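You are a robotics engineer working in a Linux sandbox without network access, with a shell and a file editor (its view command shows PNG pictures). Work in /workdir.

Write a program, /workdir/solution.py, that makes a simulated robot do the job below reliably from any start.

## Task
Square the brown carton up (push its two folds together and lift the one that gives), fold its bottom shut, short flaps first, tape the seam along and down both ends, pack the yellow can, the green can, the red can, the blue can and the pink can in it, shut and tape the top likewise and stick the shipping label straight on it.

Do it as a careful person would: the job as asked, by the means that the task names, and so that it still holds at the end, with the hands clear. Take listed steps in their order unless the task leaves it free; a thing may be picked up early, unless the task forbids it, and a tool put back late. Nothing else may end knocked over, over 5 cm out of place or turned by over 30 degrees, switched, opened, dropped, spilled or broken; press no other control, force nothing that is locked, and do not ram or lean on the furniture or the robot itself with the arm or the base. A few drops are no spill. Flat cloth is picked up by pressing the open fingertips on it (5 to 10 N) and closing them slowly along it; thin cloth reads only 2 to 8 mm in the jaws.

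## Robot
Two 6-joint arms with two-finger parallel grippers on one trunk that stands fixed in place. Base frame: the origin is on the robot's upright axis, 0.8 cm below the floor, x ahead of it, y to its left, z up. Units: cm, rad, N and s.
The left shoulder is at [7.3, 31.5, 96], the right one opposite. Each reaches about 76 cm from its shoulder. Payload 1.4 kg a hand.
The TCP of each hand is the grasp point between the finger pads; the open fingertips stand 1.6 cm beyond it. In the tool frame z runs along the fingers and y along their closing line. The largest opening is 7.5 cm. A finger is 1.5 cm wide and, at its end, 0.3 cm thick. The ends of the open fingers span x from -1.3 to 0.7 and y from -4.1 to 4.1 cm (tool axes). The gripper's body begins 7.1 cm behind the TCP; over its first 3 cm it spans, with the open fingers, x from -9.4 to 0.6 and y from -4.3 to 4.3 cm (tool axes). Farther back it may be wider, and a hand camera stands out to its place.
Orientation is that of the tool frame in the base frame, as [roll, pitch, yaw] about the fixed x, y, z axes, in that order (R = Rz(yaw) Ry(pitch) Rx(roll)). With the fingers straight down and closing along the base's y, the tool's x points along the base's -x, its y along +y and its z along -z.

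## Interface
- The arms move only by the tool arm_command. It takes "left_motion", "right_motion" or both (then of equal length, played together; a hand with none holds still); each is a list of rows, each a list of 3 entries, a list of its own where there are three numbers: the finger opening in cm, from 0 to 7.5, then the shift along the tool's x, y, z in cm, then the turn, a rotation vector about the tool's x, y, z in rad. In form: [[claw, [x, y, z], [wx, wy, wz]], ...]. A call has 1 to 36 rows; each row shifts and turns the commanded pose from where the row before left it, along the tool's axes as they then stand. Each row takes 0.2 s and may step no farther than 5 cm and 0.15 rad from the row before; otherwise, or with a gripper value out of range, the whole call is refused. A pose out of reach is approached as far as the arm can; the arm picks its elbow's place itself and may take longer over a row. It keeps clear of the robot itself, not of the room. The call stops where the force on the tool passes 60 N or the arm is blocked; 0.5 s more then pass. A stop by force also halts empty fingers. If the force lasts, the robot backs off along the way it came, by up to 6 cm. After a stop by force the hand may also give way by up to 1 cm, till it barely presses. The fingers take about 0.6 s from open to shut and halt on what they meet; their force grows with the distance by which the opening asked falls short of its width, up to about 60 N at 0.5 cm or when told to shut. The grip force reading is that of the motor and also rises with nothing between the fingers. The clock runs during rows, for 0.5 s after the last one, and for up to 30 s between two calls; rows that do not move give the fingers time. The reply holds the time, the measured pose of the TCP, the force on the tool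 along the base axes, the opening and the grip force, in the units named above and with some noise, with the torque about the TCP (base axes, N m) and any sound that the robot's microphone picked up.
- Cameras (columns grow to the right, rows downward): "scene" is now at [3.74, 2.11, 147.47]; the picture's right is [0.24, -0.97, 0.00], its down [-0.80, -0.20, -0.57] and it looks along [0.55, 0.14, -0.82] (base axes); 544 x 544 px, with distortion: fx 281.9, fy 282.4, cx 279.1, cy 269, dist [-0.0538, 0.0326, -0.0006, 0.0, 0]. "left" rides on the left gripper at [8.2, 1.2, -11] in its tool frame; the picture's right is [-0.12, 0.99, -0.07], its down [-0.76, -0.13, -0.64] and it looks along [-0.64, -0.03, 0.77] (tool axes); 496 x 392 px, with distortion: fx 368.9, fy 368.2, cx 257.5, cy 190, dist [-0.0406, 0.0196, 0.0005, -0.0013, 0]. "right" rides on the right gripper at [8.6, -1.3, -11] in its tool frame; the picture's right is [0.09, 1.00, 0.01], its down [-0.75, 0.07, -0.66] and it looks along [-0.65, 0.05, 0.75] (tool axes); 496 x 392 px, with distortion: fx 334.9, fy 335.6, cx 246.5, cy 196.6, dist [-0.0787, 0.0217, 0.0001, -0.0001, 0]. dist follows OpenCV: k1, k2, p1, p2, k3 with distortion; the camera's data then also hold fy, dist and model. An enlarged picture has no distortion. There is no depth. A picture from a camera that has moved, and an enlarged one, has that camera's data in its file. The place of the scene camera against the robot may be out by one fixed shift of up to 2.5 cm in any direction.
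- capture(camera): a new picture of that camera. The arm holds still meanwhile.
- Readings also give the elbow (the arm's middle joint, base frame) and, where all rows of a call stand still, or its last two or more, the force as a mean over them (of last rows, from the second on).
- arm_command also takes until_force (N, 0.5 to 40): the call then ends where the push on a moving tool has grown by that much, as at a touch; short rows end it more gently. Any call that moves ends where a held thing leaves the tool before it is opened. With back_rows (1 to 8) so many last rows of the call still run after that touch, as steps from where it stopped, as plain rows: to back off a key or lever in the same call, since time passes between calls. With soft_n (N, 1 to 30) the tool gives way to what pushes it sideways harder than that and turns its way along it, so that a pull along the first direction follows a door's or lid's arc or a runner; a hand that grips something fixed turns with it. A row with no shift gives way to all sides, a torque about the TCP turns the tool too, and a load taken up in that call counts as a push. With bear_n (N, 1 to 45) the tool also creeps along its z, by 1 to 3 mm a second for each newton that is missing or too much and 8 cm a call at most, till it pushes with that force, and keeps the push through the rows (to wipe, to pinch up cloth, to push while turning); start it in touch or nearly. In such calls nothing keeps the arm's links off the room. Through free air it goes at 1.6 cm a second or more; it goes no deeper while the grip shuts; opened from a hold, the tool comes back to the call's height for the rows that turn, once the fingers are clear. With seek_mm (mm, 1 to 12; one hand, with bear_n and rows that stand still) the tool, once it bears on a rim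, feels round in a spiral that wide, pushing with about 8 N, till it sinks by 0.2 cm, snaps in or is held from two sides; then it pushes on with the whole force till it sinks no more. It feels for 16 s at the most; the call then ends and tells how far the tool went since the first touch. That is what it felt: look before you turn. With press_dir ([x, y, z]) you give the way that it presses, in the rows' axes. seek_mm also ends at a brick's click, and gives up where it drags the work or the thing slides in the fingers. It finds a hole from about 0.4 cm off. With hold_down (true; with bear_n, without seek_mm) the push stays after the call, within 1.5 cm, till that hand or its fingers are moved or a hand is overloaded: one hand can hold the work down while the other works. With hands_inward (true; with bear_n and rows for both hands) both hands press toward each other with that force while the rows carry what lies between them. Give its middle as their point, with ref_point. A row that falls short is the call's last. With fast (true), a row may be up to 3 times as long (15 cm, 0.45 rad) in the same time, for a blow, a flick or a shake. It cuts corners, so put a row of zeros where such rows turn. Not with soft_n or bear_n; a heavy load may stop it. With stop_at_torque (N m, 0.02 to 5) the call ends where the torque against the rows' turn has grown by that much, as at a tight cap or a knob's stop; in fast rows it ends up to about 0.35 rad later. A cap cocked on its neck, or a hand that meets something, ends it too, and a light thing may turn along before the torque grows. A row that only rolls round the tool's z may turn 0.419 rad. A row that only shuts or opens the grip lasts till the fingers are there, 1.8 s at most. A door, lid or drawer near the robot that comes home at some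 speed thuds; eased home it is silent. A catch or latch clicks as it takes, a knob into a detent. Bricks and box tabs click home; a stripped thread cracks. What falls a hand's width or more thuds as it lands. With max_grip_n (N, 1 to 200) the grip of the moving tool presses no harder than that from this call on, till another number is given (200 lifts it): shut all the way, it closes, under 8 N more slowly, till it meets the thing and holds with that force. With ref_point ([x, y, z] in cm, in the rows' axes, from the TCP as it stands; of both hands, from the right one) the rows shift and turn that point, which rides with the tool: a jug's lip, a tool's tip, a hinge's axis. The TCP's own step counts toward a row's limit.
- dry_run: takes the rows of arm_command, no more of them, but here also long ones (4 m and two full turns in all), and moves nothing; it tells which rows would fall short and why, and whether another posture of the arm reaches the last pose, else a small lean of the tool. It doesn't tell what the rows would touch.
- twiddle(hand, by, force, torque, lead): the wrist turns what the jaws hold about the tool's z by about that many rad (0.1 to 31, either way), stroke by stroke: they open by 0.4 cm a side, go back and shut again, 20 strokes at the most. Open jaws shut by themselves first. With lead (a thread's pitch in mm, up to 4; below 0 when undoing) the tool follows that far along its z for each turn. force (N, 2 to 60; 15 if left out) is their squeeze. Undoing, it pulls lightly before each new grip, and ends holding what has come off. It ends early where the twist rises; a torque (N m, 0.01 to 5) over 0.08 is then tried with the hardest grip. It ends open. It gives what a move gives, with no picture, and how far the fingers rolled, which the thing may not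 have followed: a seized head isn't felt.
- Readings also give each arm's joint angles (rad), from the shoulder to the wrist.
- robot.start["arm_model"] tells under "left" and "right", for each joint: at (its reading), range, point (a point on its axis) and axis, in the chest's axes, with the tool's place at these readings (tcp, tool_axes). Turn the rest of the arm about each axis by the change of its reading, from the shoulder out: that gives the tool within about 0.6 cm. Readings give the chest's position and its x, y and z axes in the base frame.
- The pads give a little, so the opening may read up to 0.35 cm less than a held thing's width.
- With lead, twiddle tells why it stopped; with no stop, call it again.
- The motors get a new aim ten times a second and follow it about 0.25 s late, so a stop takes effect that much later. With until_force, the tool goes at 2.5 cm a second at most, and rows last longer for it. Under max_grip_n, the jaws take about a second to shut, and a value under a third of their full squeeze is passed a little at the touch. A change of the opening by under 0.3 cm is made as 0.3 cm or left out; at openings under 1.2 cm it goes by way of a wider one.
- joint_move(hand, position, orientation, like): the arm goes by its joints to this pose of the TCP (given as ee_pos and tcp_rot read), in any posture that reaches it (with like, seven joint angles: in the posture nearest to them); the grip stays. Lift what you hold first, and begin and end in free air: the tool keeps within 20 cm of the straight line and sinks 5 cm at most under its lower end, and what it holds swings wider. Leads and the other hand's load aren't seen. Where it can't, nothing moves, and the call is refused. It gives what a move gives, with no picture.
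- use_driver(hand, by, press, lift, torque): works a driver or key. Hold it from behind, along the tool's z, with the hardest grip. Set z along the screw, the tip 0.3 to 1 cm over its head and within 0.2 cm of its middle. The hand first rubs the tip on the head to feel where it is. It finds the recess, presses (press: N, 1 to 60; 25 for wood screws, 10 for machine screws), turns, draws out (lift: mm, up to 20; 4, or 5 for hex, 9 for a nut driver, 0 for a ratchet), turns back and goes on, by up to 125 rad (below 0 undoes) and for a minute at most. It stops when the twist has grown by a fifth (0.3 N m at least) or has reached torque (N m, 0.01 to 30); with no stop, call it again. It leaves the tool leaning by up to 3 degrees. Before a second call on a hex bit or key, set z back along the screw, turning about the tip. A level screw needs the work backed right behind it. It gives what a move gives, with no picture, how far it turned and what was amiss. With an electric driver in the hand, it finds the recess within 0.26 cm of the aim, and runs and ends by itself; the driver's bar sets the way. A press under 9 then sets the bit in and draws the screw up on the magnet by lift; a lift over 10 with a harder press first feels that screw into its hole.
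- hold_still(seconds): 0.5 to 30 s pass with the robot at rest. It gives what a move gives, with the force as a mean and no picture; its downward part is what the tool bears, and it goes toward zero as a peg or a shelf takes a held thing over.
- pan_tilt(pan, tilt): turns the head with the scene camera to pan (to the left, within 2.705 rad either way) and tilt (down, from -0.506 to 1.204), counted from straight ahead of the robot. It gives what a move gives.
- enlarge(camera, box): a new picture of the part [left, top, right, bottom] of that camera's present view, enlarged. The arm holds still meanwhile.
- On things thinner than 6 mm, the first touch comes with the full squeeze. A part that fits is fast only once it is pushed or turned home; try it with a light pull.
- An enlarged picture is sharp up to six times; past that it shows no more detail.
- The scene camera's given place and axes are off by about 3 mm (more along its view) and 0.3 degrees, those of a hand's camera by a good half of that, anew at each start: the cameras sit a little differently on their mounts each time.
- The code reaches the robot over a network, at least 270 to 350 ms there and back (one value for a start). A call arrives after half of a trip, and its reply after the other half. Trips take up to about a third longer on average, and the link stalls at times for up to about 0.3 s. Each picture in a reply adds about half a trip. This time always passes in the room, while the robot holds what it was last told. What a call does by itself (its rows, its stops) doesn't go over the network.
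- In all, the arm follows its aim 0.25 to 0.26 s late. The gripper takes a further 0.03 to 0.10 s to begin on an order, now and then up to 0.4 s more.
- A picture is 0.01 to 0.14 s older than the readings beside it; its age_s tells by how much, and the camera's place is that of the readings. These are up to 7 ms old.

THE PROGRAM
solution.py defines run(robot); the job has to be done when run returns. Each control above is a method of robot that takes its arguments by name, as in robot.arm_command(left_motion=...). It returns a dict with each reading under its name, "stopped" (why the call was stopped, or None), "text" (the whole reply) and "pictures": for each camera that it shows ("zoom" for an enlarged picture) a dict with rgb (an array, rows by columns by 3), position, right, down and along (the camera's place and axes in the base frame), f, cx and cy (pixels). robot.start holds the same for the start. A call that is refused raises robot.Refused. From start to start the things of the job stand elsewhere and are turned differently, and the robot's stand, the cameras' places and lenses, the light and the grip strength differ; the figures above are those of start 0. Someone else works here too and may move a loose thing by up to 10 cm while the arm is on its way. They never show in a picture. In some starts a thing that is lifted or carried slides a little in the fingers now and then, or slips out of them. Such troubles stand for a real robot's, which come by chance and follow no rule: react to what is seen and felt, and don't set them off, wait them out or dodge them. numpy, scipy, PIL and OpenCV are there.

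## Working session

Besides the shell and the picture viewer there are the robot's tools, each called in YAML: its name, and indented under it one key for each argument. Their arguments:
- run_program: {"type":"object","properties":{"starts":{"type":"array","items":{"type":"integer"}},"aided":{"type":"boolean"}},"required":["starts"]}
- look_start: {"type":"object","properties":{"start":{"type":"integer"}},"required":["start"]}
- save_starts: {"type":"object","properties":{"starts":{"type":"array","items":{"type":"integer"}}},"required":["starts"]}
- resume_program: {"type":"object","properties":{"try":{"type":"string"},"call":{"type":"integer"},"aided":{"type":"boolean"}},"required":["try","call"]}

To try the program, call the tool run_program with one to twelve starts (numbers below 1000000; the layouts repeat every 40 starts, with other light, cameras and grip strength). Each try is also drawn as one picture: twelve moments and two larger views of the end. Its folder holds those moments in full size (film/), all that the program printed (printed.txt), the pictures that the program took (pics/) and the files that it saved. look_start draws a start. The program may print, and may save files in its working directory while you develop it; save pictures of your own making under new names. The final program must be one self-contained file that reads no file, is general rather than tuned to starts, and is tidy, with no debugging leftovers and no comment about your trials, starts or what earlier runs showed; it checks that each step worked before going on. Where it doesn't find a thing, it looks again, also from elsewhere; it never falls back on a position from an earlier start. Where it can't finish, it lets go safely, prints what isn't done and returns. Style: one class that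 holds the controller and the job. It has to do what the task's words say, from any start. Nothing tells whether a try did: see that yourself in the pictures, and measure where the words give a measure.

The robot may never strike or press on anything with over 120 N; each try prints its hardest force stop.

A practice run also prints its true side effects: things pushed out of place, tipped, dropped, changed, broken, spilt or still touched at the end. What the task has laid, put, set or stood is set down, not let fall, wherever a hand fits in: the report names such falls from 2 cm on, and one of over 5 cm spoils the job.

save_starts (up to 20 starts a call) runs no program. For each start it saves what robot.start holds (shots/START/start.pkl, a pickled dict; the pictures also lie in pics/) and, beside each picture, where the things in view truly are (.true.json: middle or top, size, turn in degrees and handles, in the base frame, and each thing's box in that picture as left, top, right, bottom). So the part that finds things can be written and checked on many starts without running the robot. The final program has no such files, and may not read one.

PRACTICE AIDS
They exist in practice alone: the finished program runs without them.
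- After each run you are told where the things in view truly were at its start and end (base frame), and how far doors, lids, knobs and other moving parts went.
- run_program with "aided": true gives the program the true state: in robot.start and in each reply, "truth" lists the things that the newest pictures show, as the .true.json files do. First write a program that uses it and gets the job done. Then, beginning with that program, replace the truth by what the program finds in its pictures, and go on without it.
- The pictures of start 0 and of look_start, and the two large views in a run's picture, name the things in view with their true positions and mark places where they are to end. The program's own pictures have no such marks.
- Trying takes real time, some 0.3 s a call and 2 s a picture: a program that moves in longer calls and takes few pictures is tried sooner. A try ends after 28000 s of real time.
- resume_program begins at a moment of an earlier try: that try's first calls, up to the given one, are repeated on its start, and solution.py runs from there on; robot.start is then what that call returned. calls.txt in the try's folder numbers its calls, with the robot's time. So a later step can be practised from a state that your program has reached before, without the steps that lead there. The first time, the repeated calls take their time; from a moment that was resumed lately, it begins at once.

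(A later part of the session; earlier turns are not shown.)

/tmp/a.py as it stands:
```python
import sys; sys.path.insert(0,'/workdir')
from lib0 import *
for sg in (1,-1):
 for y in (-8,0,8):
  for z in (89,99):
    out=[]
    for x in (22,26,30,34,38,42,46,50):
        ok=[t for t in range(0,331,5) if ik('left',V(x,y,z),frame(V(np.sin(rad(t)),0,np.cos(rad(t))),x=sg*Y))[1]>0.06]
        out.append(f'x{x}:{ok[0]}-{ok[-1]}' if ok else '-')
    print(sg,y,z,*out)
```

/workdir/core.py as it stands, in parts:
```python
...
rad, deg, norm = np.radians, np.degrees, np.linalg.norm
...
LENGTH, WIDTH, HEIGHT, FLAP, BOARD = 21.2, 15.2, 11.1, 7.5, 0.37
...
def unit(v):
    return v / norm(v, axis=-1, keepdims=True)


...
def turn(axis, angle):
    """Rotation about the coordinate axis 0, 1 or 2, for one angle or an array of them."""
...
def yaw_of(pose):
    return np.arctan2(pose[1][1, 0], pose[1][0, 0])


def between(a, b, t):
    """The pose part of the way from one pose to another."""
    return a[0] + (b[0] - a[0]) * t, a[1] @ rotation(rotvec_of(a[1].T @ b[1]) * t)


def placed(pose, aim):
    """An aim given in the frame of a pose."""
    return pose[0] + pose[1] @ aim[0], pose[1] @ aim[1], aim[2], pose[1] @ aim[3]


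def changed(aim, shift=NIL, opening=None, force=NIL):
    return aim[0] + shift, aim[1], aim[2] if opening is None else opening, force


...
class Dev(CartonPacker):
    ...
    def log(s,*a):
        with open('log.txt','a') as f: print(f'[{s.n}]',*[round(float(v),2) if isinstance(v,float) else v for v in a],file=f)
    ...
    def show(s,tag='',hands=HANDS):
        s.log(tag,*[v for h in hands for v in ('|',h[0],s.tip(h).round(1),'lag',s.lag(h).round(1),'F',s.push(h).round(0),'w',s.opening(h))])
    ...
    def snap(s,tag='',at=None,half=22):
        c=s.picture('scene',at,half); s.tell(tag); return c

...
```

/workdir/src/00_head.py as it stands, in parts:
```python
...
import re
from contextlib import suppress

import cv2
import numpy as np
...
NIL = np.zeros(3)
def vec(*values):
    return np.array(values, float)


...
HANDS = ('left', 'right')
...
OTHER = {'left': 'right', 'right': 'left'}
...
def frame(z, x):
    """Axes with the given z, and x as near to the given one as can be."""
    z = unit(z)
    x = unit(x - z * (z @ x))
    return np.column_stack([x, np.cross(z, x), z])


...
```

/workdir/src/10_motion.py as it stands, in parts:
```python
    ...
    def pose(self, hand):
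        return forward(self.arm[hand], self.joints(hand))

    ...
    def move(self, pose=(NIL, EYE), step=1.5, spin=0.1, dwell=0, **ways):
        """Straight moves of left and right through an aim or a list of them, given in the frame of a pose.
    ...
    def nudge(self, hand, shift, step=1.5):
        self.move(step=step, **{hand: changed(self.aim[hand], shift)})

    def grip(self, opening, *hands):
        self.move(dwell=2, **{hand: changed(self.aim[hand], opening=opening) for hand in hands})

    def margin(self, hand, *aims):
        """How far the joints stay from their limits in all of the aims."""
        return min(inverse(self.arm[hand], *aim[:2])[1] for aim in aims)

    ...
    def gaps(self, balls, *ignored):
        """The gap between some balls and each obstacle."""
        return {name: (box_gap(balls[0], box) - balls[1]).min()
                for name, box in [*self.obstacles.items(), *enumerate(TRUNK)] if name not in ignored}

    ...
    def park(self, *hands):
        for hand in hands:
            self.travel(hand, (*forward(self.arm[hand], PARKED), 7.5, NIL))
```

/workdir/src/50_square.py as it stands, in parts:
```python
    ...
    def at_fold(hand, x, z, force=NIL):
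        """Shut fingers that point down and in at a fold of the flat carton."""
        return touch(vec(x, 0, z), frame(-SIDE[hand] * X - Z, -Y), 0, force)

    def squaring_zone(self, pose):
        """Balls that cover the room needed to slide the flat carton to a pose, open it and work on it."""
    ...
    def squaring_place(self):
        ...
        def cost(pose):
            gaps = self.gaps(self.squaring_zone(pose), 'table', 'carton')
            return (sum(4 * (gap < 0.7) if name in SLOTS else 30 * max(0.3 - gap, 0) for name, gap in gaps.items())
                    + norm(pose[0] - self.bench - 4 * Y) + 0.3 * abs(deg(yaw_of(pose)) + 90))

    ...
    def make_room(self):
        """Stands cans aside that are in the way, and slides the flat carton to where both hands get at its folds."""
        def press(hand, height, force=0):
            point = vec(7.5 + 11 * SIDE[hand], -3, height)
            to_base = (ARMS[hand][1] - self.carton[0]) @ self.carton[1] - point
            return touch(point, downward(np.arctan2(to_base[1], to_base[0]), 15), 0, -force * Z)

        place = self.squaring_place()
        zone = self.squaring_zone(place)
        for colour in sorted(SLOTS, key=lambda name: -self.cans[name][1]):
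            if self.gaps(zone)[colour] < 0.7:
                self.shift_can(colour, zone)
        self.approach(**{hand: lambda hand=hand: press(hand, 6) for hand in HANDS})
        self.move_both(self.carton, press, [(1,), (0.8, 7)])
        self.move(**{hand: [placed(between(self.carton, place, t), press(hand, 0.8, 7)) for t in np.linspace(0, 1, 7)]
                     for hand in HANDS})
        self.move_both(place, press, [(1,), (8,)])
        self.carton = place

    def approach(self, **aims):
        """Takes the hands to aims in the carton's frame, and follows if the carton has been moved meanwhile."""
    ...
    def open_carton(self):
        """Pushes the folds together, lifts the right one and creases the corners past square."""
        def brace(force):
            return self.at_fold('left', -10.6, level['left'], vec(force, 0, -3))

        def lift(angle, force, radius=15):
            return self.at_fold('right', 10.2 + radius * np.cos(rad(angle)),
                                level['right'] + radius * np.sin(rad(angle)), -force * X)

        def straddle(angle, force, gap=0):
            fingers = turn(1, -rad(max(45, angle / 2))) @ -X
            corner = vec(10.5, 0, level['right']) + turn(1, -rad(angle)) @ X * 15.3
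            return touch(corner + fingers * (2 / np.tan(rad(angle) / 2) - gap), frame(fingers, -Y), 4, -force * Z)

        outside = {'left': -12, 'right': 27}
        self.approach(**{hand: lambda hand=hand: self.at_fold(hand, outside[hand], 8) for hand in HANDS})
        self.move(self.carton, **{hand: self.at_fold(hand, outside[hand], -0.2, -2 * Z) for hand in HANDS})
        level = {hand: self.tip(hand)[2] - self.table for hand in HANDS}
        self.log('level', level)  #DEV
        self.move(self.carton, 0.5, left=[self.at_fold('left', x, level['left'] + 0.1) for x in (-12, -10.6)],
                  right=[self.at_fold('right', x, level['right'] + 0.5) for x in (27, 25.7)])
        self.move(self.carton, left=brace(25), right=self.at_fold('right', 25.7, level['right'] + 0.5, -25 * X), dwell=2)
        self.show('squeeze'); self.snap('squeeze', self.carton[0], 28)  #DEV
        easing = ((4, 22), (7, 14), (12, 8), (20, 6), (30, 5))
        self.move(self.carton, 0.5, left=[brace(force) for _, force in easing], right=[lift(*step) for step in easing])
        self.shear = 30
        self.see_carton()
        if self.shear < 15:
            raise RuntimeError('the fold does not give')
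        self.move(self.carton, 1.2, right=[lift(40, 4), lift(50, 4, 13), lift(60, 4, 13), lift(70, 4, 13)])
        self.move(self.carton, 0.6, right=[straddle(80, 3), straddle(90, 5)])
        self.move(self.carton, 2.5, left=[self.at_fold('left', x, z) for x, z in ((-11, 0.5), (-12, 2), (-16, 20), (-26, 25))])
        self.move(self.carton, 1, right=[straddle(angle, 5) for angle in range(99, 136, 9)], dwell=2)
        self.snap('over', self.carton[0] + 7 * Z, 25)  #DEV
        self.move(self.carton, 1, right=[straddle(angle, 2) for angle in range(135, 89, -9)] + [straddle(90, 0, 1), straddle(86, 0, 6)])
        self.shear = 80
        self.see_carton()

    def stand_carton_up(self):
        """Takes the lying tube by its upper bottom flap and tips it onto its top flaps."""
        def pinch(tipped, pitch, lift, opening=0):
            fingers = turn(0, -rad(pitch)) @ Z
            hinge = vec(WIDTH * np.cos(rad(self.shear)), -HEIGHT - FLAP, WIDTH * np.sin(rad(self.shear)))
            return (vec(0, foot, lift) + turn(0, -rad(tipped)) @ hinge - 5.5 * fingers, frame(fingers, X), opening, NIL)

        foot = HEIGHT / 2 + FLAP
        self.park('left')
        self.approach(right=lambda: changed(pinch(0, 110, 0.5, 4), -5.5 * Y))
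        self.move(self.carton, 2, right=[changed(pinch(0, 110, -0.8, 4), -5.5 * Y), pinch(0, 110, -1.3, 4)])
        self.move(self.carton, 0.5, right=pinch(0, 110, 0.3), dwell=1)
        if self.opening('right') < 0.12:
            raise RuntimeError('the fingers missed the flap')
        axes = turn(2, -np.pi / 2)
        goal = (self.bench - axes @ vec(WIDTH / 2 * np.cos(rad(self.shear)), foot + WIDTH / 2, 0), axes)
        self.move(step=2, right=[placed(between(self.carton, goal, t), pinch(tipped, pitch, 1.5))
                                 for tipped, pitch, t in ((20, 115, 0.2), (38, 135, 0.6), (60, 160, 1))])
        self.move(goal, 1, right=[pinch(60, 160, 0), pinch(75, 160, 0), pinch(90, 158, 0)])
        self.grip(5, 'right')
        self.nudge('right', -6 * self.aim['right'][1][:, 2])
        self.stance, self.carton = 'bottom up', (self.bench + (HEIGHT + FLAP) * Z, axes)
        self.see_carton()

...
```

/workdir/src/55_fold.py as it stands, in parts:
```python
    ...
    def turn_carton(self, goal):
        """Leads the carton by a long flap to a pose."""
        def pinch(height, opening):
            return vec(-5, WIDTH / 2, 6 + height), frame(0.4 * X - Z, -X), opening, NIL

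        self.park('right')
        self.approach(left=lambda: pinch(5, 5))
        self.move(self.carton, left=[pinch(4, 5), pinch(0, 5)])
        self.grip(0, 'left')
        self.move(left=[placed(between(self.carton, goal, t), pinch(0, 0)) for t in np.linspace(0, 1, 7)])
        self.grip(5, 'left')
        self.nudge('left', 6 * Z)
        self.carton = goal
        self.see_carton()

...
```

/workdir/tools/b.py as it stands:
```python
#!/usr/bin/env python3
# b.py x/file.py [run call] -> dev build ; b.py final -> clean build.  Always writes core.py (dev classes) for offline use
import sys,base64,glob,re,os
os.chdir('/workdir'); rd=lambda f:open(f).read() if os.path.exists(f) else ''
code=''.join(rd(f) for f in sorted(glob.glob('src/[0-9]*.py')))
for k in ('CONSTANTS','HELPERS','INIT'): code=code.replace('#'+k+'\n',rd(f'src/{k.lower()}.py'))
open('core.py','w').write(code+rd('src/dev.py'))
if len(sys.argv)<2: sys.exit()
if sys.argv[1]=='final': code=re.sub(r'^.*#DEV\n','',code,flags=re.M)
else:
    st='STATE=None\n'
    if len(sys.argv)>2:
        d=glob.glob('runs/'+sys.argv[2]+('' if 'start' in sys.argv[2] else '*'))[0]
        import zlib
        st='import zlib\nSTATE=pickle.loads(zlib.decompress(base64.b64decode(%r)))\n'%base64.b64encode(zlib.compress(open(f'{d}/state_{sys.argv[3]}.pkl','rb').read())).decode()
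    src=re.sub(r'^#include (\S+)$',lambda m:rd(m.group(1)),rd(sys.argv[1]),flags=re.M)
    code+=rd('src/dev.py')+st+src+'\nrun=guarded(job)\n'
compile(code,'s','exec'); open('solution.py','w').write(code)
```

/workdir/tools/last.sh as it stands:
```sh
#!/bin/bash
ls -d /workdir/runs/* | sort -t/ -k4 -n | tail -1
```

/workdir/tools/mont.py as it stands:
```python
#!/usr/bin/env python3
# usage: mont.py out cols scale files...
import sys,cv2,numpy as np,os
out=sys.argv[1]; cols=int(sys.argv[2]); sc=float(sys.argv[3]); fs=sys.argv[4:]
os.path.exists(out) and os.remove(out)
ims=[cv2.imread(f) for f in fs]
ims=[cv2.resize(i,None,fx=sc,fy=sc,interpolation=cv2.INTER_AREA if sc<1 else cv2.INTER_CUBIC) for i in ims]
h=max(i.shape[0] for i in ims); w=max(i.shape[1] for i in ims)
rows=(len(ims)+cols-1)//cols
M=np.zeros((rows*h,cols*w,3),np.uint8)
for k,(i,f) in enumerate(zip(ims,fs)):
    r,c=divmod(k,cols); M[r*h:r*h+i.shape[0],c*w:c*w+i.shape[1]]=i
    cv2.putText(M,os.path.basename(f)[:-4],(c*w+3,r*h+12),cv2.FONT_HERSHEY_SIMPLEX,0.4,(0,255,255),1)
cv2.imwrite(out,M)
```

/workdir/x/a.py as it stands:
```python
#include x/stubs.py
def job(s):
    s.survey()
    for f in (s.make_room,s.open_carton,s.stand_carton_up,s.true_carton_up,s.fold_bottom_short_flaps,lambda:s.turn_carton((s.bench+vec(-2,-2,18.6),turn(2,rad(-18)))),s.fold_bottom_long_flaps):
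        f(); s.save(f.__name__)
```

```bash
cd /workdir; python3 - <<'E'
f='src/50_square.py'; s=open(f).read()
s=s.replace("""                    + norm(pose[0] - self.bench - 4 * Y) + 0.3""","""                    + 100 * max(0.35 - self.margin('left', placed(pose, self.at_fold('left', -11, 0))), 0)
                    + norm(pose[0] - self.bench - 4 * Y) + 0.3""")
s=s.replace("        zone = self.squaring_zone(place)\n","        zone = self.squaring_zone(place)\n        self.log('place', place[0], deg(yaw_of(place)), {k: round(float(v), 1) for k, v in self.gaps(zone, 'table', 'carton').items() if v < 1})  #DEV\n")
open(f,'w').write(s)
E
python3 tools/b.py x/a.py 067_start18 78; python3 tools/fake.py 067_start18; grep place /tmp/fk/log.txt
```

```text
105 ['open_carton:832', 'move:380', 'play:354'] gap,body,margins [21.28 10.56  0.05  0.82] pair [17. 11.] rows [ 4  2 15  0] 16
106 ['open_carton:833', 'move:380', 'play:354'] gap,body,margins [25.71 15.15  0.05  0.58] pair [17.  1.] rows [14 14  0 14] 17
108 ['open_carton:835', 'move:380', 'play:354'] gap,body,margins [25.21 15.71  0.05  0.53] pair [17. 13.] rows [ 0  0  0 22] 23
135 ['fold_bottom_short_flaps:901', 'move_both:384', 'move:380', 'play:354'] gap,body,margins [ 0.19 14.94  0.51  0.52] pair [17. 11.] rows [20 32  0  0] 33
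[142] FAILED RuntimeError: the left arm does not reach
[142] CHECKPOINT end t 277.0

[79] place [40.   4.  73.4] -83.0 {'red': 0.0}
```

```bash
cd /workdir; python3 - <<'E'
f='src/55_fold.py'; s=open(f).read()
a=s.index('        def pinch(height, opening):'); b=s.index('        self.carton = goal')
s=s[:a]+'''        def reach(grasp):
            return self.margin(grasp[0], *[placed(pose, changed(grasp[1], 5 * Z)) for pose in poses])

        poses = [between(self.carton, goal, t) for t in np.linspace(0, 1, 7)]
        hand, pinch = max(((hand, (vec(x, y * WIDTH / 2, 6), frame(lean * X - Z, camera * X), 5, NIL))
                           for hand, x, y, lean, camera in product(HANDS, (-5, 5), (-1, 1), (-0.5, 0.5), (-1, 1))), key=reach)
        self.park(OTHER[hand])
        self.approach(**{hand: lambda: changed(pinch, 5 * Z)})
        self.move(self.carton, **{hand: [changed(pinch, 4 * Z), pinch]})
        self.grip(0, hand)
        self.move(**{hand: [placed(pose, changed(pinch, opening=0)) for pose in poses]})
        self.grip(5, hand)
        self.nudge(hand, 5 * Z)
'''+s[b:]
open(f,'w').write(s)
f='src/00_head.py'; s=open(f).read(); s=s.replace('import suppress\n','import suppress\nfrom itertools import product\n'); open(f,'w').write(s)
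f='src/50_square.py'; s=open(f).read(); s=s.replace('(-16, 20), (-26, 25)','(-14, 14), (-26, 18)'); open(f,'w').write(s)
E
python3 tools/b.py x/a.py 067_start18 78; python3 tools/fake.py 067_start18
```

```text
135 ['fold_bottom_short_flaps:902', 'move_both:385', 'move:381', 'play:355'] gap,body,margins [ 0.19 14.94  0.51  0.52] pair [17. 11.] rows [20 32  0  0] 33
155 ['fold_bottom_long_flaps:949', 'move:381', 'play:355'] gap,body,margins [-0.72 13.89  0.49  0.77] pair [17. 11.] rows [ 5 15 14  0] 17
[163] CHECKPOINT end t 317.1
```

resume_program:
  try: "067_start18"
  call: 78
  aided: true

```text
start 18: the program ran to its end; ended at 190 s after 24 calls; force stops 0; side effects: order box is still touched; order box right is still touched; order box left is still touched; picture: runs/068_start18/film.png
truly, at the start (base frame, cm): brown carton middle [42.5, 0.7, 73.6], turned -96.0 degrees; yellow can middle [58.5, 15.8, 77.7], turned 12.0 degrees; brown carton inside top [37.6, 1.2, 81.3], turned -96.0 degrees; green can middle [29.7, 30.5, 77.7], turned 168.0 degrees; red can middle [50.8, 28.5, 77.7], turned -164.0 degrees; blue can middle [43.2, 36.8, 77.7], turned 90.0 degrees; pink can middle [58.2, 24.2, 77.7], turned -165.0 degrees; shipping label middle [49.8, -45.8, 80.9], turned -96.0 degrees; red tape gun middle [33.6, -42.0, 76.3], turned -100.0 degrees; label feeder middle [52.3, -46.0, 77.2], turned -96.0 degrees; brown carton right bottom flap middle [31.7, -16.3, 73.9], turned to -0.0 degrees (shut 90.0, open 0.0); brown carton right wall middle [40.7, -17.2, 73.9], turned to 2.0 degrees (shut 90.0, open 0.0); brown carton back bottom flap middle [31.6, -13.2, 74.5], turned to 0.0 degrees (shut 90.0, open 0.0); brown carton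 back wall middle [41.0, -14.2, 74.5], turned to 178.0 degrees (shut 90.0, open 0.0); brown carton right top flap middle [49.6, -18.1, 73.9], turned to -0.0 degrees (shut 90.0, open 0.0); brown carton back top flap middle [50.3, -15.2, 74.5], turned to 0.0 degrees (shut 90.0, open 0.0)
truly, at the end (base frame, cm): brown carton middle [40.8, 2.9, 75.4], turned -83.0 degrees; yellow can middle [58.5, 15.8, 77.7], turned 12.0 degrees; brown carton inside top [35.8, 3.6, 83.0], turned -83.0 degrees; green can middle [29.7, 30.5, 77.7], turned 168.0 degrees; red can middle [54.0, 35.3, 77.7], turned -154.0 degrees; blue can middle [43.2, 36.8, 77.7], turned 90.0 degrees; pink can middle [58.2, 24.2, 77.7], turned -165.0 degrees; shipping label middle [49.8, -45.8, 80.9], turned -96.0 degrees; brown carton left wall middle [40.5, 6.1, 76.0], turned to 5.9 degrees (shut 90.0, open 0.0); brown carton right wall middle [42.9, -14.6, 79.3], turned to 5.9 degrees (shut 90.0, open 0.0); brown carton back wall middle [42.5, -11.4, 79.9], turned to 174.1 degrees (shut 90.0, open 0.0); brown carton left top flap middle [49.4, 7.1, 76.0], turned to 0.0 degrees (shut 90.0, open 0.0); brown carton left bottom flap middle [31.5, 5.0, 76.0], turned to 0.0 degrees (shut 90.0, open 0.0); brown carton right bottom flap middle [34.0, -15.6, 79.3], turned to 0.0 degrees (shut 90.0, open 0.0); brown carton front top flap middle [50.2, 4.0, 75.4], turned to 0.0 degrees (shut 90.0, open 0.0); brown carton back top flap middle [51.8, -10.3, 79.9], turned to 0.0 degrees (shut 90.0, open 0.0)
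truly, parts that move: brown carton right bottom flap turns from 90 (shut) to 0 (open) degrees: -0 at the start, -0 to -0 on the way, 0 at the end; brown carton right wall turns from 90 (shut) to 0 (open) degrees: 2 at the start, 2 to 5.9 on the way, 5.9 at the end; brown carton back bottom flap turns from 90 (shut) to 0 (open) degrees: 0 at the start, 0 to 0 on the way, 0 at the end; brown carton back wall turns from 90 (shut) to 0 (open) degrees: 178 at the start, 174.1 to 178 on the way, 174.1 at the end; brown carton right top flap turns from 90 (shut) to 0 (open) degrees: -0 at the start, -0 to -0 on the way, -0 at the end; brown carton back top flap turns from 90 (shut) to 0 (open) degrees: 0 at the start, 0 to 0 on the way, 0 at the end; brown carton left bottom flap turns from 90 (shut) to 0 (open) degrees: 0 at the start, 0 to 0 on the way, 0 at the end; brown carton front bottom flap turns from 90 (shut) to 0 (open) degrees: 0 at the start, 0 to 0.1 on the way, 0.1 at the end
```

```bash
cd /workdir; cat $(tools/last.sh)/log.txt | grep -v "see TRUE" | cut -c1-260
```

```text
[79]    carton [42.5   0.68 73.4 ] -96 2 [0. 0. 0. 0.]
[79] place [40.   4.  73.4] -83.0 {'red': 0.0}
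[90]    carton [42.5   0.68 73.4 ] -96 2.0 [0. 0. 0. 0.]
[93] CHECKPOINT make_room t 171.4
[96]    carton [40.49  3.3  73.4 ] -83 2.0 [0. 0. 0. 0.]
[97] level {'left': np.float64(0.27486424595554126), 'right': np.float64(0.2547882619356727)}
[99] squeeze | l [39.1 13.2 74.2] lag [-0.1 -0.7  0.5] F [  3. -22.  -2.] w 0.0 | r [ 43.3 -21.3  74.3] lag [-0.3  0.9  0.1] F [-3. 21.  2.] w 0.0
[100] squeeze TRUE lewa=2 ([40.7, 2.6, 73.6], -84.0, 0) [35.8, 2.1, 81.3]
[102]    carton [40.69  4.2  75.1 ] -83 5.9 [0. 0. 0. 0.]
[102] FAILED f(); s.save(f.__name__) | raise RuntimeError('the fold does not give') | RuntimeError: the fold does not give
[102] CHECKPOINT end t 188.9
```

```bash
cd /workdir; for d in runs/00[5-9]* runs/01[0-7]*; do echo "== $d"; grep -E "push|lift|70|a1|TRUE" $d/log.txt | cut -c1-200 | head -16; done 2>/dev/null | head -90; rm -f /tmp/m.jpg; python3 tools/mont.py /tmp/m.jpg 2 1 runs/068*/p100z.jpg runs/068*/p102z.jpg
```

```text
== runs/005_start5
[11] lift r p [ 26.81 -32.68  88.83] err [-1.44 -1.01  0.83] rot [-4.8  3.7 -5.5] F [-1.6 -1.4 -7.7] open 2.19 51.2
== runs/006_start14
== runs/007_start18
[3] push l p [44.53 13.98 75.42] err [0.85 2.01 1.29] rot [0.6 0.4 2.2] F [3.2 8.6 6. ] open 0.0 38.5
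[3] push r p [ 40.42 -25.71  74.74] err [ 0.55 -1.42  0.41] rot [-1.3 -0.7 -1.3] F [  4.  -10.7   2.5] open 0.0 39.0
[4] push {'riwa': 2.0, 'lewa': 2.0, 'bawa': 178.0, 'rito': -0.0, 'ribo': -0.0, 'leto': 0.0, 'lebo': 0.0, 'bato': 0.0} ([42.5, 0.7, 73.6], -96.0, 0) [37.6, 1.3, 81.3]
[15] a120 l p [44.52 13.95 75.42] err [0.84 1.98 1.29] rot [0.6 0.4 2.2] F [3.6 8.9 6. ] open 0.0 38.1
[15] a120 r p [41.49 -5.18 85.23] err [-0.42 -0.28  0.31] rot [0.2 0.3 0.2] F [-8.6 -3.5  2.1] open 0.0 38.5
[19] a140 l p [44.52 13.95 75.42] err [0.84 1.98 1.29] rot [0.6 0.4 2.2] F [3.5 8.6 5.4] open 0.0 38.0
[19] a140 r p [41.94 -1.94 82.62] err [-0.31 -0.21  0.38] rot [0.2 0.3 0.3] F [-5.9 -2.1  2.5] open 0.0 38.3
== runs/008_start18
[3] push l p [44.14 12.9  75.5 ] err [0.48 1.13 0.13] rot [0.6 0.2 1. ] F [2.6 6.8 5.3] open 0.0 38.5
[3] push r p [ 40.02 -26.31  74.75] err [ 0.25 -1.02  0.03] rot [-0.8 -0.  -0.7] F [ 3.6 -6.8  0.2] open 0.0 39.0
[4] push l p [44.16 12.86 75.44] err [0.5  1.09 1.07] rot [0.6 0.1 1. ] F [-0.2  4.   5.5] open 0.0 38.8
[4] push r p [ 40.34 -24.9   74.8 ] err [ 0.31 -2.1   0.08] rot [-1.8  0.1 -1.6] F [  2.4 -11.3   3.4] open 0.0 38.5
[5] push {'riwa': 2.0, 'lewa': 2.0, 'bawa': 178.0, 'rito': -0.0, 'leto': 0.0, 'lebo': 0.0, 'ribo': -0.0, 'bato': 0.0} ([42.7, 1.4, 73.6], -96.0, 0) [37.8, 1.9, 81.3]
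[16] a120 r p [41.57 -5.2  85.34] err [-0.34 -0.3   0.33] rot [0.3 0.2 0.2] F [-4.8 -1.1  1.1] open 0.0 38.4
[20] a140 r p [41.94 -2.03 82.61] err [-0.31 -0.3   0.28] rot [0.2 0.3 0.3] F [-5.3 -2.5  2. ] open 0.0 38.7
== runs/009_start18
== runs/010_start18
[3] push l p [43.9 12.7 75.6] err [0.17 0.31 0.12] rot [-0.  -0.2  0.3] F [ 7.  1. -2.] op 0.0 38
[3] push r p [ 39.4 -25.9  75. ] err [-0.28  0.09 -0.12] rot [-0.2  0.4  0. ] F [ 5. -4. -3.] op 0.0 39
[6] push4 l p [43.9 12.5 75.5] err [0.13 0.15 0.16] rot [-0.1 -0.1  0.4] F [4. 6. 3.] op 0.0 39
[6] push4 r p [ 39.5 -25.4  75.3] err [-0.24  0.56  0.17] rot [0.9 0.4 0.1] F [ 2. -4. -3.] op 0.0 39
[7] push {'lewa': 2.0, 'riwa': 2.0, 'bawa': 178.0} ([42.8, 1.1, 73.6], -97.0, 0) [37.9, 1.7, 81.3]
[8] push8 l p [43.8 12.4 75.6] err [0.08 0.07 0.23] rot [-0.2 -0.1  0.4] F [ 5. 10.  3.] op 0.0 38
[8] push8 r p [ 39.4 -25.3  75.3] err [-0.25  0.7   0.22] rot [1.3 0.4 0. ] F [ 1. -7. -1.] op 0.0 38
[9] push {'lewa': 2.0, 'riwa': 2.0, 'bawa': 178.0} ([42.8, 1.1, 73.6], -97.0, 0) [37.9, 1.8, 81.3]
[10] push12 l p [43.7 12.3 75.6] err [-0.01 -0.07  0.22] rot [-0.4  0.   0.3] F [ 0. 12.  2.] op 0.0 38
[10] push12 r p [ 39.4 -25.2  75.4] err [-0.29  0.79  0.31] rot [1.4 0.4 0.2] F [  3. -14.  -4.] op 0.0 38
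[11] push {'lewa': 2.0, 'riwa': 2.0, 'bawa': 178.0} ([42.8, 1.1, 73.6], -97.0, 0) [37.8, 1.7, 81.3]
[12] push16 l p [43.8 12.2 75.6] err [ 0.03 -0.22  0.3 ] rot [-0.5  0.2  0.4] F [ 4. 16.  2.] op 0.0 38
[12] push16 r p [ 39.4 -25.1  75.5] err [-0.31  0.89  0.35] rot [1.7 0.5 0.2] F [  4. -18.  -4.] op 0.0 38
[13] push {'lewa': 2.0, 'riwa': 2.0, 'bawa': 178.0} ([42.8, 1.1, 73.6], -97.0, 0) [37.8, 1.7, 81.3]
[14] push20 l p [43.7 12.  75.6] err [-0.07 -0.35  0.31] rot [-0.7  0.2  0.4] F [ 4. 21.  3.] op 0.0 38
[14] push20 r p [ 39.4 -25.   75.5] err [-0.32  0.96  0.36] rot [1.7 0.5 0.2] F [ -0. -19.  -0.] op 0.0 38
== runs/011_start18
[20] lift r p [ 39.5 -24.9  76. ] err [-0.29  0.56  0.28] rot [1.7 0.3 0.1] F [  3. -26.  -4.] op 0.0 38
[21] lift4 {'lewa': 4.0, 'riwa': 4.0, 'bawa': 176.0} ([42.8, 1.1, 73.6], -97.0, 0) [37.9, 1.7, 81.3]
[22] lift r p [ 39.3 -25.   76.5] err [-0.49  0.38  0.01] rot [ 1.6  0.8 -0. ] F [ -4. -13.  -2.] op 0.0 38
[23] lift7 {'lewa': 5.9, 'riwa': 5.9, 'bawa': 174.1} ([42.8, 1.1, 73.6], -98.0, 0) [37.8, 1.8, 81.3]
[24] lift r p [ 39.4 -25.1  77.8] err [-0.37  0.09  0.06] rot [ 1.2  0.6 -0.1] F [  5. -13.  -5.] op 0.0 38
[25] lift12 {'lewa': 6.4, 'riwa': 6.4, 'bawa': 173.6} ([42.8, 1.1, 74.0], -97.0, 2) [37.9, 2.0, 81.6]
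[26] lift r p [ 39.7 -24.9  79.7] err [-0.15 -0.27 -0.01] rot [ 0.  -0.2 -0.2] F [ 3. -9. -2.] op 0.0 39
[27] lift20 {'lewa': 6.4, 'riwa': 6.4, 'bawa': 173.6} ([42.9, 1.1, 74.5], -97.0, 5) [38.0, 2.4, 82.2]
[36] a120 r p [41.1 -2.8 87.7] err [-1.01  0.27  0.11] rot [0.5 2.5 0.8] F [-9. -7.  1.] op 0.0 39
[40] a140 r p [42.7  2.6 85.7] err [0.17 1.74 1.47] rot [ 3.7 -1.7  1.5] F [-5. -3.  1.] op 0.0 38
== runs/012_start18
[40] a110 r p [42.  -6.  87.3] err [0.25 0.36 0.96] rot [ 2.  -0.5  0.4] F [-7. -7.  3.] op 0.0 38
[46] a125 r p [47.  -4.1 90.9] err [ 4.89 -0.66  6.06] rot [  6.6 -10.4  -2.9] F [ -2. -14.  13.] op 0.0 38
== runs/013_start18
[4] lift r p [ 33.1 -35.4  90.9] err [-0.03 -0.03  0.28] rot [-0.9  0.6  0.9] F [ 0. -1. -6.] op 2.19 53
== runs/014_start18
[13] UNREACHABLE right [34.49 -7.75 87.38] [ 1.04  0.56  2.81 -1.59  2.22 -1.13] -0.05429469053131708
[15] UNREACHABLE right [32.96 -6.46 86.5 ] [ 1.12  0.62  2.79 -1.6   2.3  -1.11] -0.06777040119538635
== runs/015_start18
== runs/016_start18
[24] lift {'lewa': 7.0, 'riwa': 7.0, 'bawa': 173.0} ([42.9, 1.1, 74.4], -97.0, 5) [38.0, 2.4, 82.1]
[26] 70 {'lewa': 75.4, 'riwa': 75.4, 'bawa': 104.6} ([43.1, 1.3, 73.7], -96.0, 1) [38.2, 1.8, 81.4]
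[32] a125 r p [42.  -1.7 85.5] err [-0.3  -0.44 -1.01] rot [-1.2  0.5  0.2] F [-9. -5.  2.] op 4.0 1
[36] a135 r p [42.3  0.7 85.5] err [-0.23  0.02  0.51] rot [0.8 0.8 0.1] F [-8. -6.  6.] op 4.0 1
[40] a145 r p [42.9  3.4 85.5] err [0.22 1.01 2.33] rot [ 4.3 -0.7  0.2] F [-5. -6. 12.] op 4.02 0
== runs/017_start18
```

View /tmp/m.jpg

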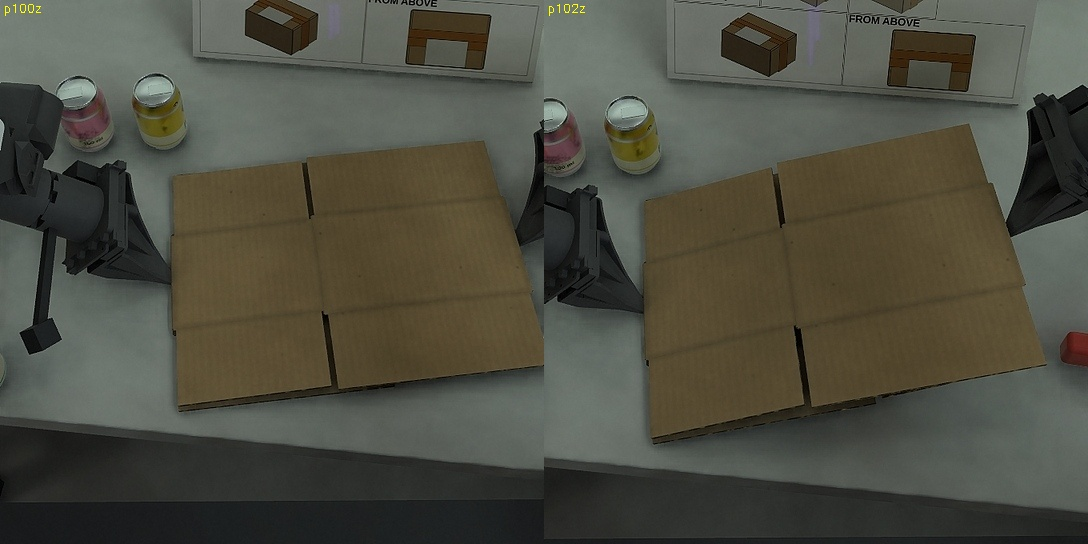

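```bash
cd /workdir; python3 - <<'E'
f='src/50_square.py'; s=open(f).read()
a=s.index("        self.move(self.carton, left=brace(25)"); b=s.index("        self.move(self.carton, 0.6, right=[straddle(80")
s=s[:a]+'''        for squeeze in (30, 37, 44):
            self.move(self.carton, left=brace(squeeze), right=lift(2, squeeze), dwell=1)
            self.move(self.carton, 0.4, left=[brace(squeeze), brace(0.6 * squeeze)],
                      right=[lift(8, squeeze), lift(18, 0.6 * squeeze)])
            self.show('lifted')  #DEV
            self.shear = 20
            self.see_carton()
            if self.shear > 12:
                break
        else:
            raise RuntimeError('the fold does not give')
        easing = ((30, 11, 15), (40, 8, 15), (50, 6, 14), (60, 5, 13), (70, 4, 13))
        self.move(self.carton, 1, left=[brace(step[1] + 1) for step in easing], right=[lift(*step) for step in easing])
        self.show('70'); self.snap('70', self.carton[0] + 7 * Z, 25)  #DEV
'''+s[b:]
open(f,'w').write(s)
E
sed -i 's/^    s.survey()/    if s.table is None: s.survey()/; s/(s.make_room,s.open_carton/(s.open_carton/' x/a.py; python3 tools/b.py x/a.py 068 93; python3 tools/fake.py 068
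```

```text
135 ['fold_bottom_short_flaps:907', 'move_both:385', 'move:381', 'play:355'] gap,body,margins [ 0.19 14.94  0.51  0.52] pair [17. 11.] rows [20 32  0  0] 33
155 ['fold_bottom_long_flaps:954', 'move:381', 'play:355'] gap,body,margins [-0.72 13.89  0.49  0.77] pair [17. 11.] rows [ 5 15 14  0] 17
[163] CHECKPOINT end t 319.3
```

resume_program:
  try: "068_start18"
  call: 93
  aided: true

```text
start 18: the program ran to its end; ended at 220 s after 19 calls; force stops 0; side effects: none; picture: runs/069_start18/film.png
truly, at the start (base frame, cm): brown carton middle [42.5, 0.7, 73.6], turned -96.0 degrees; yellow can middle [58.5, 15.8, 77.7], turned 12.0 degrees; brown carton inside top [37.6, 1.2, 81.3], turned -96.0 degrees; green can middle [29.7, 30.5, 77.7], turned 168.0 degrees; red can middle [50.8, 28.5, 77.7], turned -164.0 degrees; blue can middle [43.2, 36.8, 77.7], turned 90.0 degrees; pink can middle [58.2, 24.2, 77.7], turned -165.0 degrees; shipping label middle [49.8, -45.8, 80.9], turned -96.0 degrees; red tape gun middle [33.6, -42.0, 76.3], turned -100.0 degrees; label feeder middle [52.3, -46.0, 77.2], turned -96.0 degrees; brown carton right bottom flap middle [31.7, -16.3, 73.9], turned to -0.0 degrees (shut 90.0, open 0.0); brown carton right wall middle [40.7, -17.2, 73.9], turned to 2.0 degrees (shut 90.0, open 0.0); brown carton back bottom flap middle [31.6, -13.2, 74.5], turned to 0.0 degrees (shut 90.0, open 0.0); brown carton back wall middle [41.0, -14.2, 74.5], turned to 178.0 degrees (shut 90.0, open 0.0); brown carton right top flap middle [49.6, -18.1, 73.9], turned to -0.0 degrees (shut 90.0, open 0.0); brown carton back top flap middle [50.3, -15.2, 74.5], turned to 0.0 degrees (shut 90.0, open 0.0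)
truly, at the end (base frame, cm): brown carton middle [38.6, 19.9, 73.6], turned -82.0 degrees; yellow can middle [58.5, 15.8, 77.7], turned 12.0 degrees; brown carton inside top [33.7, 19.2, 81.3], turned -82.0 degrees; green can middle [29.4, 31.8, 77.7], turned 163.0 degrees; red can middle [54.0, 35.3, 77.7], turned -154.0 degrees; blue can middle [43.2, 36.8, 77.7], turned 90.0 degrees; pink can middle [58.2, 24.2, 77.7], turned -165.0 degrees; shipping label middle [49.8, -45.8, 80.9], turned -96.0 degrees; brown carton back bottom flap middle [31.2, 5.1, 80.3], turned to 0.1 degrees (shut 90.0, open 0.0); brown carton right bottom flap middle [32.1, 1.5, 76.8], turned to 1.0 degrees (shut 90.0, open 0.0); brown carton back wall middle [40.5, 6.4, 80.3], turned to 155.2 degrees (shut 90.0, open 0.0); brown carton right wall middle [41.0, 2.7, 76.8], turned to 24.8 degrees (shut 90.0, open 0.0); brown carton front bottom flap middle [29.3, 18.6, 73.6], turned to 0.0 degrees (shut 90.0, open 0.0); brown carton left bottom flap middle [29.1, 22.4, 77.1], turned to 0.2 degrees (shut 90.0, open 0.0); brown carton back top flap middle [49.8, 7.8, 80.3], turned to 0.0 degrees (shut 90.0, open 0.0); brown carton right top flap middle [49.9, 4.0, 76.8], turned to 0.9 degrees (shut 90.0, open 0.0)
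truly, parts that move: brown carton right bottom flap turns from 90 (shut) to 0 (open) degrees: -0 at the start, -0 to 1 on the way, 1 at the end; brown carton right wall turns from 90 (shut) to 0 (open) degrees: 2 at the start, 2 to 89.2 on the way, 24.8 at the end; brown carton back bottom flap turns from 90 (shut) to 0 (open) degrees: 0 at the start, 0 to 0.1 on the way, 0.1 at the end; brown carton back wall turns from 90 (shut) to 0 (open) degrees: 178 at the start, 90.8 to 178 on the way, 155.2 at the end; brown carton right top flap turns from 90 (shut) to 0 (open) degrees: -0 at the start, -0 to 0.9 on the way, 0.9 at the end; brown carton back top flap turns from 90 (shut) to 0 (open) degrees: 0 at the start, 0 to 0 on the way, 0 at the end; brown carton left top flap turns from 90 (shut) to 0 (open) degrees: 0 at the start, 0 to 0.2 on the way, 0.2 at the end; brown carton left wall turns from 90 (shut) to 0 (open) degrees: 2 at the start, 2 to 89.2 on the way, 25.6 at the end
```

```bash
cd /workdir; cat $(tools/last.sh)/log.txt | grep -v "see TRUE" | cut -c1-260
```

```text
[96]    carton [40.49  3.3  73.4 ] -83 2.0 [0. 0. 0. 0.]
[97] level {'left': np.float64(0.285349697634274), 'right': np.float64(0.27154827008135385)}
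[100] lifted | l [39.3 13.4 74.1] lag [ 0.1 -0.5  0.4] F [  2. -16.  -2.] w 0.0 | r [ 43.  -20.8  78.9] lag [-0.5  0.2  0.6] F [-1. 18. -1.] w 0.0
[101]    carton [40.6   2.62 73.4 ] -84 19.0 [0. 0. 0. 0.]
[102] 70 | l [39.6 13.1 73.8] lag [ 0.1 -0.1  0.1] F [ 1. -5. -3.] w 0.0 | r [ 41.9 -10.6  88.7] lag [-0.2  1.3  2.8] F [-0.  3. -6.] w 0.0
[103] 70 TRUE lewa=80 ([40.8, 2.0, 73.7], -84.0, 1) [35.9, 1.5, 81.4]
[107] over TRUE lewa=26 ribo=1 ([39.1, 20.3, 73.6], -80.0, 0) [34.2, 19.5, 81.3]
[109]    carton [39.06 20.36 73.4 ] -80 25.6 [0. 0. 0. 0.]
[109] CHECKPOINT open_carton t 209.3
[111] TEXT right hand out of reach, approached as far as the arm can: row 26 (row 26: the arm would meet the robot's body; short by 1.2 cm and 0.017 rad)
[112] FAILED f(); s.save(f.__name__) | self.approach(right=lambda: changed(pinch(0, 110, 0.5, 4), -5.5 * Y)) | self.travel(hand, aim(), self.carton) | self.play({hand: [(*pose, before if i < len(poses) // 2 else aim[2], NIL) for i, pose in enumerate(poses)]}) 
[112] CHECKPOINT end t 220.2
```

```bash
cd /workdir; python3 - <<'E'
f='src/50_square.py'; s=open(f).read()
a=s.index("        def lift(angle, force, radius"); b=s.index("        outside = {")
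s=s[:a]+'''        def lift(angle, force):
            fold = 10.2 * X + turn(1, -rad(angle)) @ X * 15
            return self.at_fold('right', fold[0], level['right'] + fold[2], -force * unit(fold + 10.6 * X))

'''+s[b:]
a=s.index("        easing = ((30, 11"); b=s.index("    def stand_carton_up")
s=s[:a]+'''        easing = [(angle, np.interp(angle, (30, 50, 70), (11, 7, 5))) for angle in np.linspace(30, 104, 8)]
        self.move(self.carton, 1, left=[brace(force * np.cos(rad(angle) / 2.5)) for angle, force in easing],
                  right=[lift(*step) for step in easing], dwell=2)
        self.show('104'); self.snap('104', self.carton[0] + 7 * Z, 25)  #DEV
        self.move(self.carton, 1, left=brace(0), right=[lift(angle, force) for angle, force in ((90, 2), (75, 1), (60, 0))])
        self.move(self.carton, left=[self.at_fold('left', -12, 1.5), self.at_fold('left', -14, 8)],
                  right=[changed(lift(60, 0), vec(3, 0, 1.5)), changed(lift(60, 0), vec(6, 0, 6))])
        self.shear = 55
        self.see_carton()

'''+s[b:]
s=s.replace('lifts the right one and creases the corners past square.','and lifts the one that gives till the carton is past square.').replace('together, and','together and')
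s=s.replace("changed(pinch(0, 110, 0.5, 4), -5.5 * Y)","changed(pinch(0, 120, 0.5, 4), -5.5 * Y)").replace("[changed(pinch(0, 110, -0.8, 4), -5.5 * Y), pinch(0, 110, -1.3, 4)]","[changed(pinch(0, 120, -0.8, 4), -4.5 * Y), pinch(0, 120, -2.3, 4)]").replace("right=pinch(0, 110, 0.3)","right=pinch(0, 115, 0.3)").replace("(20, 115, 0.2)","(20, 118, 0.2)")
open(f,'w').write(s)
E
python3 tools/b.py x/a.py 068 93; python3 tools/fake.py 068
```

```text
[116] FAILED RuntimeError: the right arm does not reach
[116] CHECKPOINT end t 223.05
```

resume_program:
  try: "068_start18"
  call: 93
  aided: true

```text
start 18: the program ran to its end; ended at 331 s after 69 calls; force stops 0; side effects: none; picture: runs/070_start18/film.png
truly, at the start (base frame, cm): brown carton middle [42.5, 0.7, 73.6], turned -96.0 degrees; yellow can middle [58.5, 15.8, 77.7], turned 12.0 degrees; brown carton inside top [37.6, 1.2, 81.3], turned -96.0 degrees; green can middle [29.7, 30.5, 77.7], turned 168.0 degrees; red can middle [50.8, 28.5, 77.7], turned -164.0 degrees; blue can middle [43.2, 36.8, 77.7], turned 90.0 degrees; pink can middle [58.2, 24.2, 77.7], turned -165.0 degrees; shipping label middle [49.8, -45.8, 80.9], turned -96.0 degrees; red tape gun middle [33.6, -42.0, 76.3], turned -100.0 degrees; label feeder middle [52.3, -46.0, 77.2], turned -96.0 degrees; brown carton right bottom flap middle [31.7, -16.3, 73.9], turned to -0.0 degrees (shut 90.0, open 0.0); brown carton right wall middle [40.7, -17.2, 73.9], turned to 2.0 degrees (shut 90.0, open 0.0); brown carton back bottom flap middle [31.6, -13.2, 74.5], turned to 0.0 degrees (shut 90.0, open 0.0); brown carton back wall middle [41.0, -14.2, 74.5], turned to 178.0 degrees (shut 90.0, open 0.0);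 brown carton right top flap middle [49.6, -18.1, 73.9], turned to -0.0 degrees (shut 90.0, open 0.0); brown carton back top flap middle [50.3, -15.2, 74.5], turned to 0.0 degrees (shut 90.0, open 0.0)
truly, at the end (base frame, cm): brown carton middle [37.4, -8.6, 86.6], turned -17.0 degrees; yellow can middle [58.5, 15.8, 77.7], turned 12.0 degrees; brown carton inside top [39.6, -1.3, 91.5], turned -17.0 degrees; green can middle [29.7, 30.5, 77.7], turned 168.0 degrees; red can middle [54.0, 35.3, 77.7], turned -154.0 degrees; blue can middle [43.2, 36.8, 77.7], turned 90.0 degrees; pink can middle [58.2, 24.2, 77.7], turned -165.0 degrees; shipping label middle [49.8, -45.8, 80.9], turned -96.0 degrees; brown carton back bottom flap middle [41.6, 3.2, 94.7], turned to 48.3 degrees (shut 90.0, open 0.0); brown carton front bottom flap middle [38.3, -5.7, 94.5], turned to 52.7 degrees (shut 90.0, open 0.0); brown carton right bottom flap middle [46.6, -3.2, 91.7], turned to 90.5 degrees (shut 90.0, open 0.0); brown carton left bottom flap middle [33.3, 0.5, 91.8], turned to 89.6 degrees (shut 90.0, open 0.0); brown carton back wall middle [42.5, 5.9, 86.6], turned to 92.6 degrees (shut 90.0, open 0.0); brown carton left wall middle [29.7, 1.7, 86.6], turned to 87.4 degrees (shut 90.0, open 0.0); brown carton back top flap middle [42.4, 5.8, 77.2], turned to 1.0 degrees (shut 90.0, open 0.0); brown carton front top flap middle [37.4, -8.7, 77.2], turned to -0.6 degrees (shut 90.0, open 0.0)
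truly, parts that move: brown carton right bottom flap turns from 90 (shut) to 0 (open) degrees: -0 at the start, -6.5 to 162.7 on the way, 90.5 at the end; brown carton right wall turns from 90 (shut) to 0 (open) degrees: 2 at the start, 2 to 135 on the way, 87.4 at the end; brown carton back bottom flap turns from 90 (shut) to 0 (open) degrees: 0 at the start, -10 to 90.3 on the way, 48.3 at the end; brown carton back wall turns from 90 (shut) to 0 (open) degrees: 178 at the start, 45 to 178 on the way, 92.6 at the end; brown carton right top flap turns from 90 (shut) to 0 (open) degrees: -0 at the start, -0 to 1.3 on the way, 1.2 at the end; brown carton back top flap turns from 90 (shut) to 0 (open) degrees: 0 at the start, -0.1 to 1.7 on the way, 1 at the end; brown carton left wall turns from 90 (shut) to 0 (open) degrees: 2 at the start, 2 to 135 on the way, 87.4 at the end; brown carton left bottom flap turns from 90 (shut) to 0 (open) degrees: 0 at the start, 0 to 156.4 on the way, 89.6 at the end
```

```bash
cd /workdir; cat $(tools/last.sh)/log.txt | grep -v "see TRUE" | cut -c1-260
```

```text
[96]    carton [40.49  3.3  73.4 ] -83 2.0 [0. 0. 0. 0.]
[97] level {'left': np.float64(0.285349697634274), 'right': np.float64(0.27154827008135385)}
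[100] lifted | l [39.3 13.3 74.1] lag [ 0.1 -0.5  0.4] F [  2. -16.  -2.] w 0.0 | r [ 43.1 -20.9  78.5] lag [-0.3  0.1  0.2] F [-2. 18. -3.] w 0.0
[101]    carton [40.7   2.62 73.4 ] -84 17.2 [0. 0. 0. 0.]
[102] 104 | l [39.6 13.3 73.8] lag [0.  0.1 0.1] F [ 1. -5. -4.] w 0.0 | r [40.9 -3.3 88.5] lag [-0.5  0.6  0.3] F [ 0.  1. -2.] w 0.0
[103] 104 TRUE lewa=108 ([40.8, 2.1, 73.8], -85.0, 1) [35.9, 1.5, 81.5]
[106]    carton [40.9   2.22 73.4 ] -84 51.1 [0. 0. 0. 0.]
[106] CHECKPOINT open_carton t 200.0
[109]    carton [40.9   2.22 73.4 ] -84 51.1 [0. 0. 0. 0.]
[116]    carton [36.79 -0.19 92.  ] -89 54.9 [ 0.  -0.8  0.1  1.8]
[116] CHECKPOINT stand_carton_up t 225.6
[119]    carton [36.79 -0.19 92.  ] -89 54.9 [ 0.  -0.8  0.1  1.8]
[123] sheared TRUE babo=2 leto=-1 lewa=135 ribo=2 rito=1 ([31.7, -3.5, 87.4], -112.0, 91) [38.9, -6.5, 92.2]
[127]    carton [38.8  -0.73 92.  ] -88 87.5 [0.3 0.7 0.1 1.5]
[127] CHECKPOINT true_carton_up t 249.5
[130]    carton [38.8  -0.73 92.  ] -88 87.5 [0.3 0.7 0.1 1.5]
[134]    carton [39.09 -1.46 92.  ] -90 87.3 [52.4 50.9 -1.2  0.8]
[137]    carton [39.38 -2.14 92.  ] -92 87.4 [82.6 90.2 -1.2 -0.3]
[140]    carton [39.47 -2.84 92.  ] -93 87.4 [94.  95.6 -1.2 -0.3]
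[140] CHECKPOINT fold_bottom_short_flaps t 281.2
[143]    carton [39.47 -2.84 92.  ] -93 87.4 [94.  95.6 -1.2 -0.3]
[149]    carton [39.12 -2.42 92.  ] -19 87.4 [93.7 94.6 -0.1 -0.3]
[149] CHECKPOINT <lambda> t 302.0
[152]    carton [39.12 -2.42 92.  ] -19 87.4 [93.7 94.6 -0.1 -0.3]
[155] right TRUE babo=3 bato=1 frbo=90 frto=1 lebo=91 lewa=87 ribo=91 rito=1 ([36.8, -9.4, 86.6], -18.0, 90) [39.1, -2.1, 91.5]
[157]    carton [39.63 -1.61 92.  ] -17 87.4 [90.7 91.4 48.3  2.6]
[160] left TRUE babo=90 bato=2 frbo=90 frto=-2 lebo=90 leto=-1 lewa=87 ribo=90 rito=1 ([37.3, -8.5, 86.6], -17.0, 90) [39.5, -1.1, 91.5]
[162]    carton [39.93 -1.41 92.  ] -17 87.4 [89.6 90.5 52.7 48.3]
[162] CHECKPOINT fold_bottom_long_flaps t 330.0
[162] CHECKPOINT end t 330.0
```

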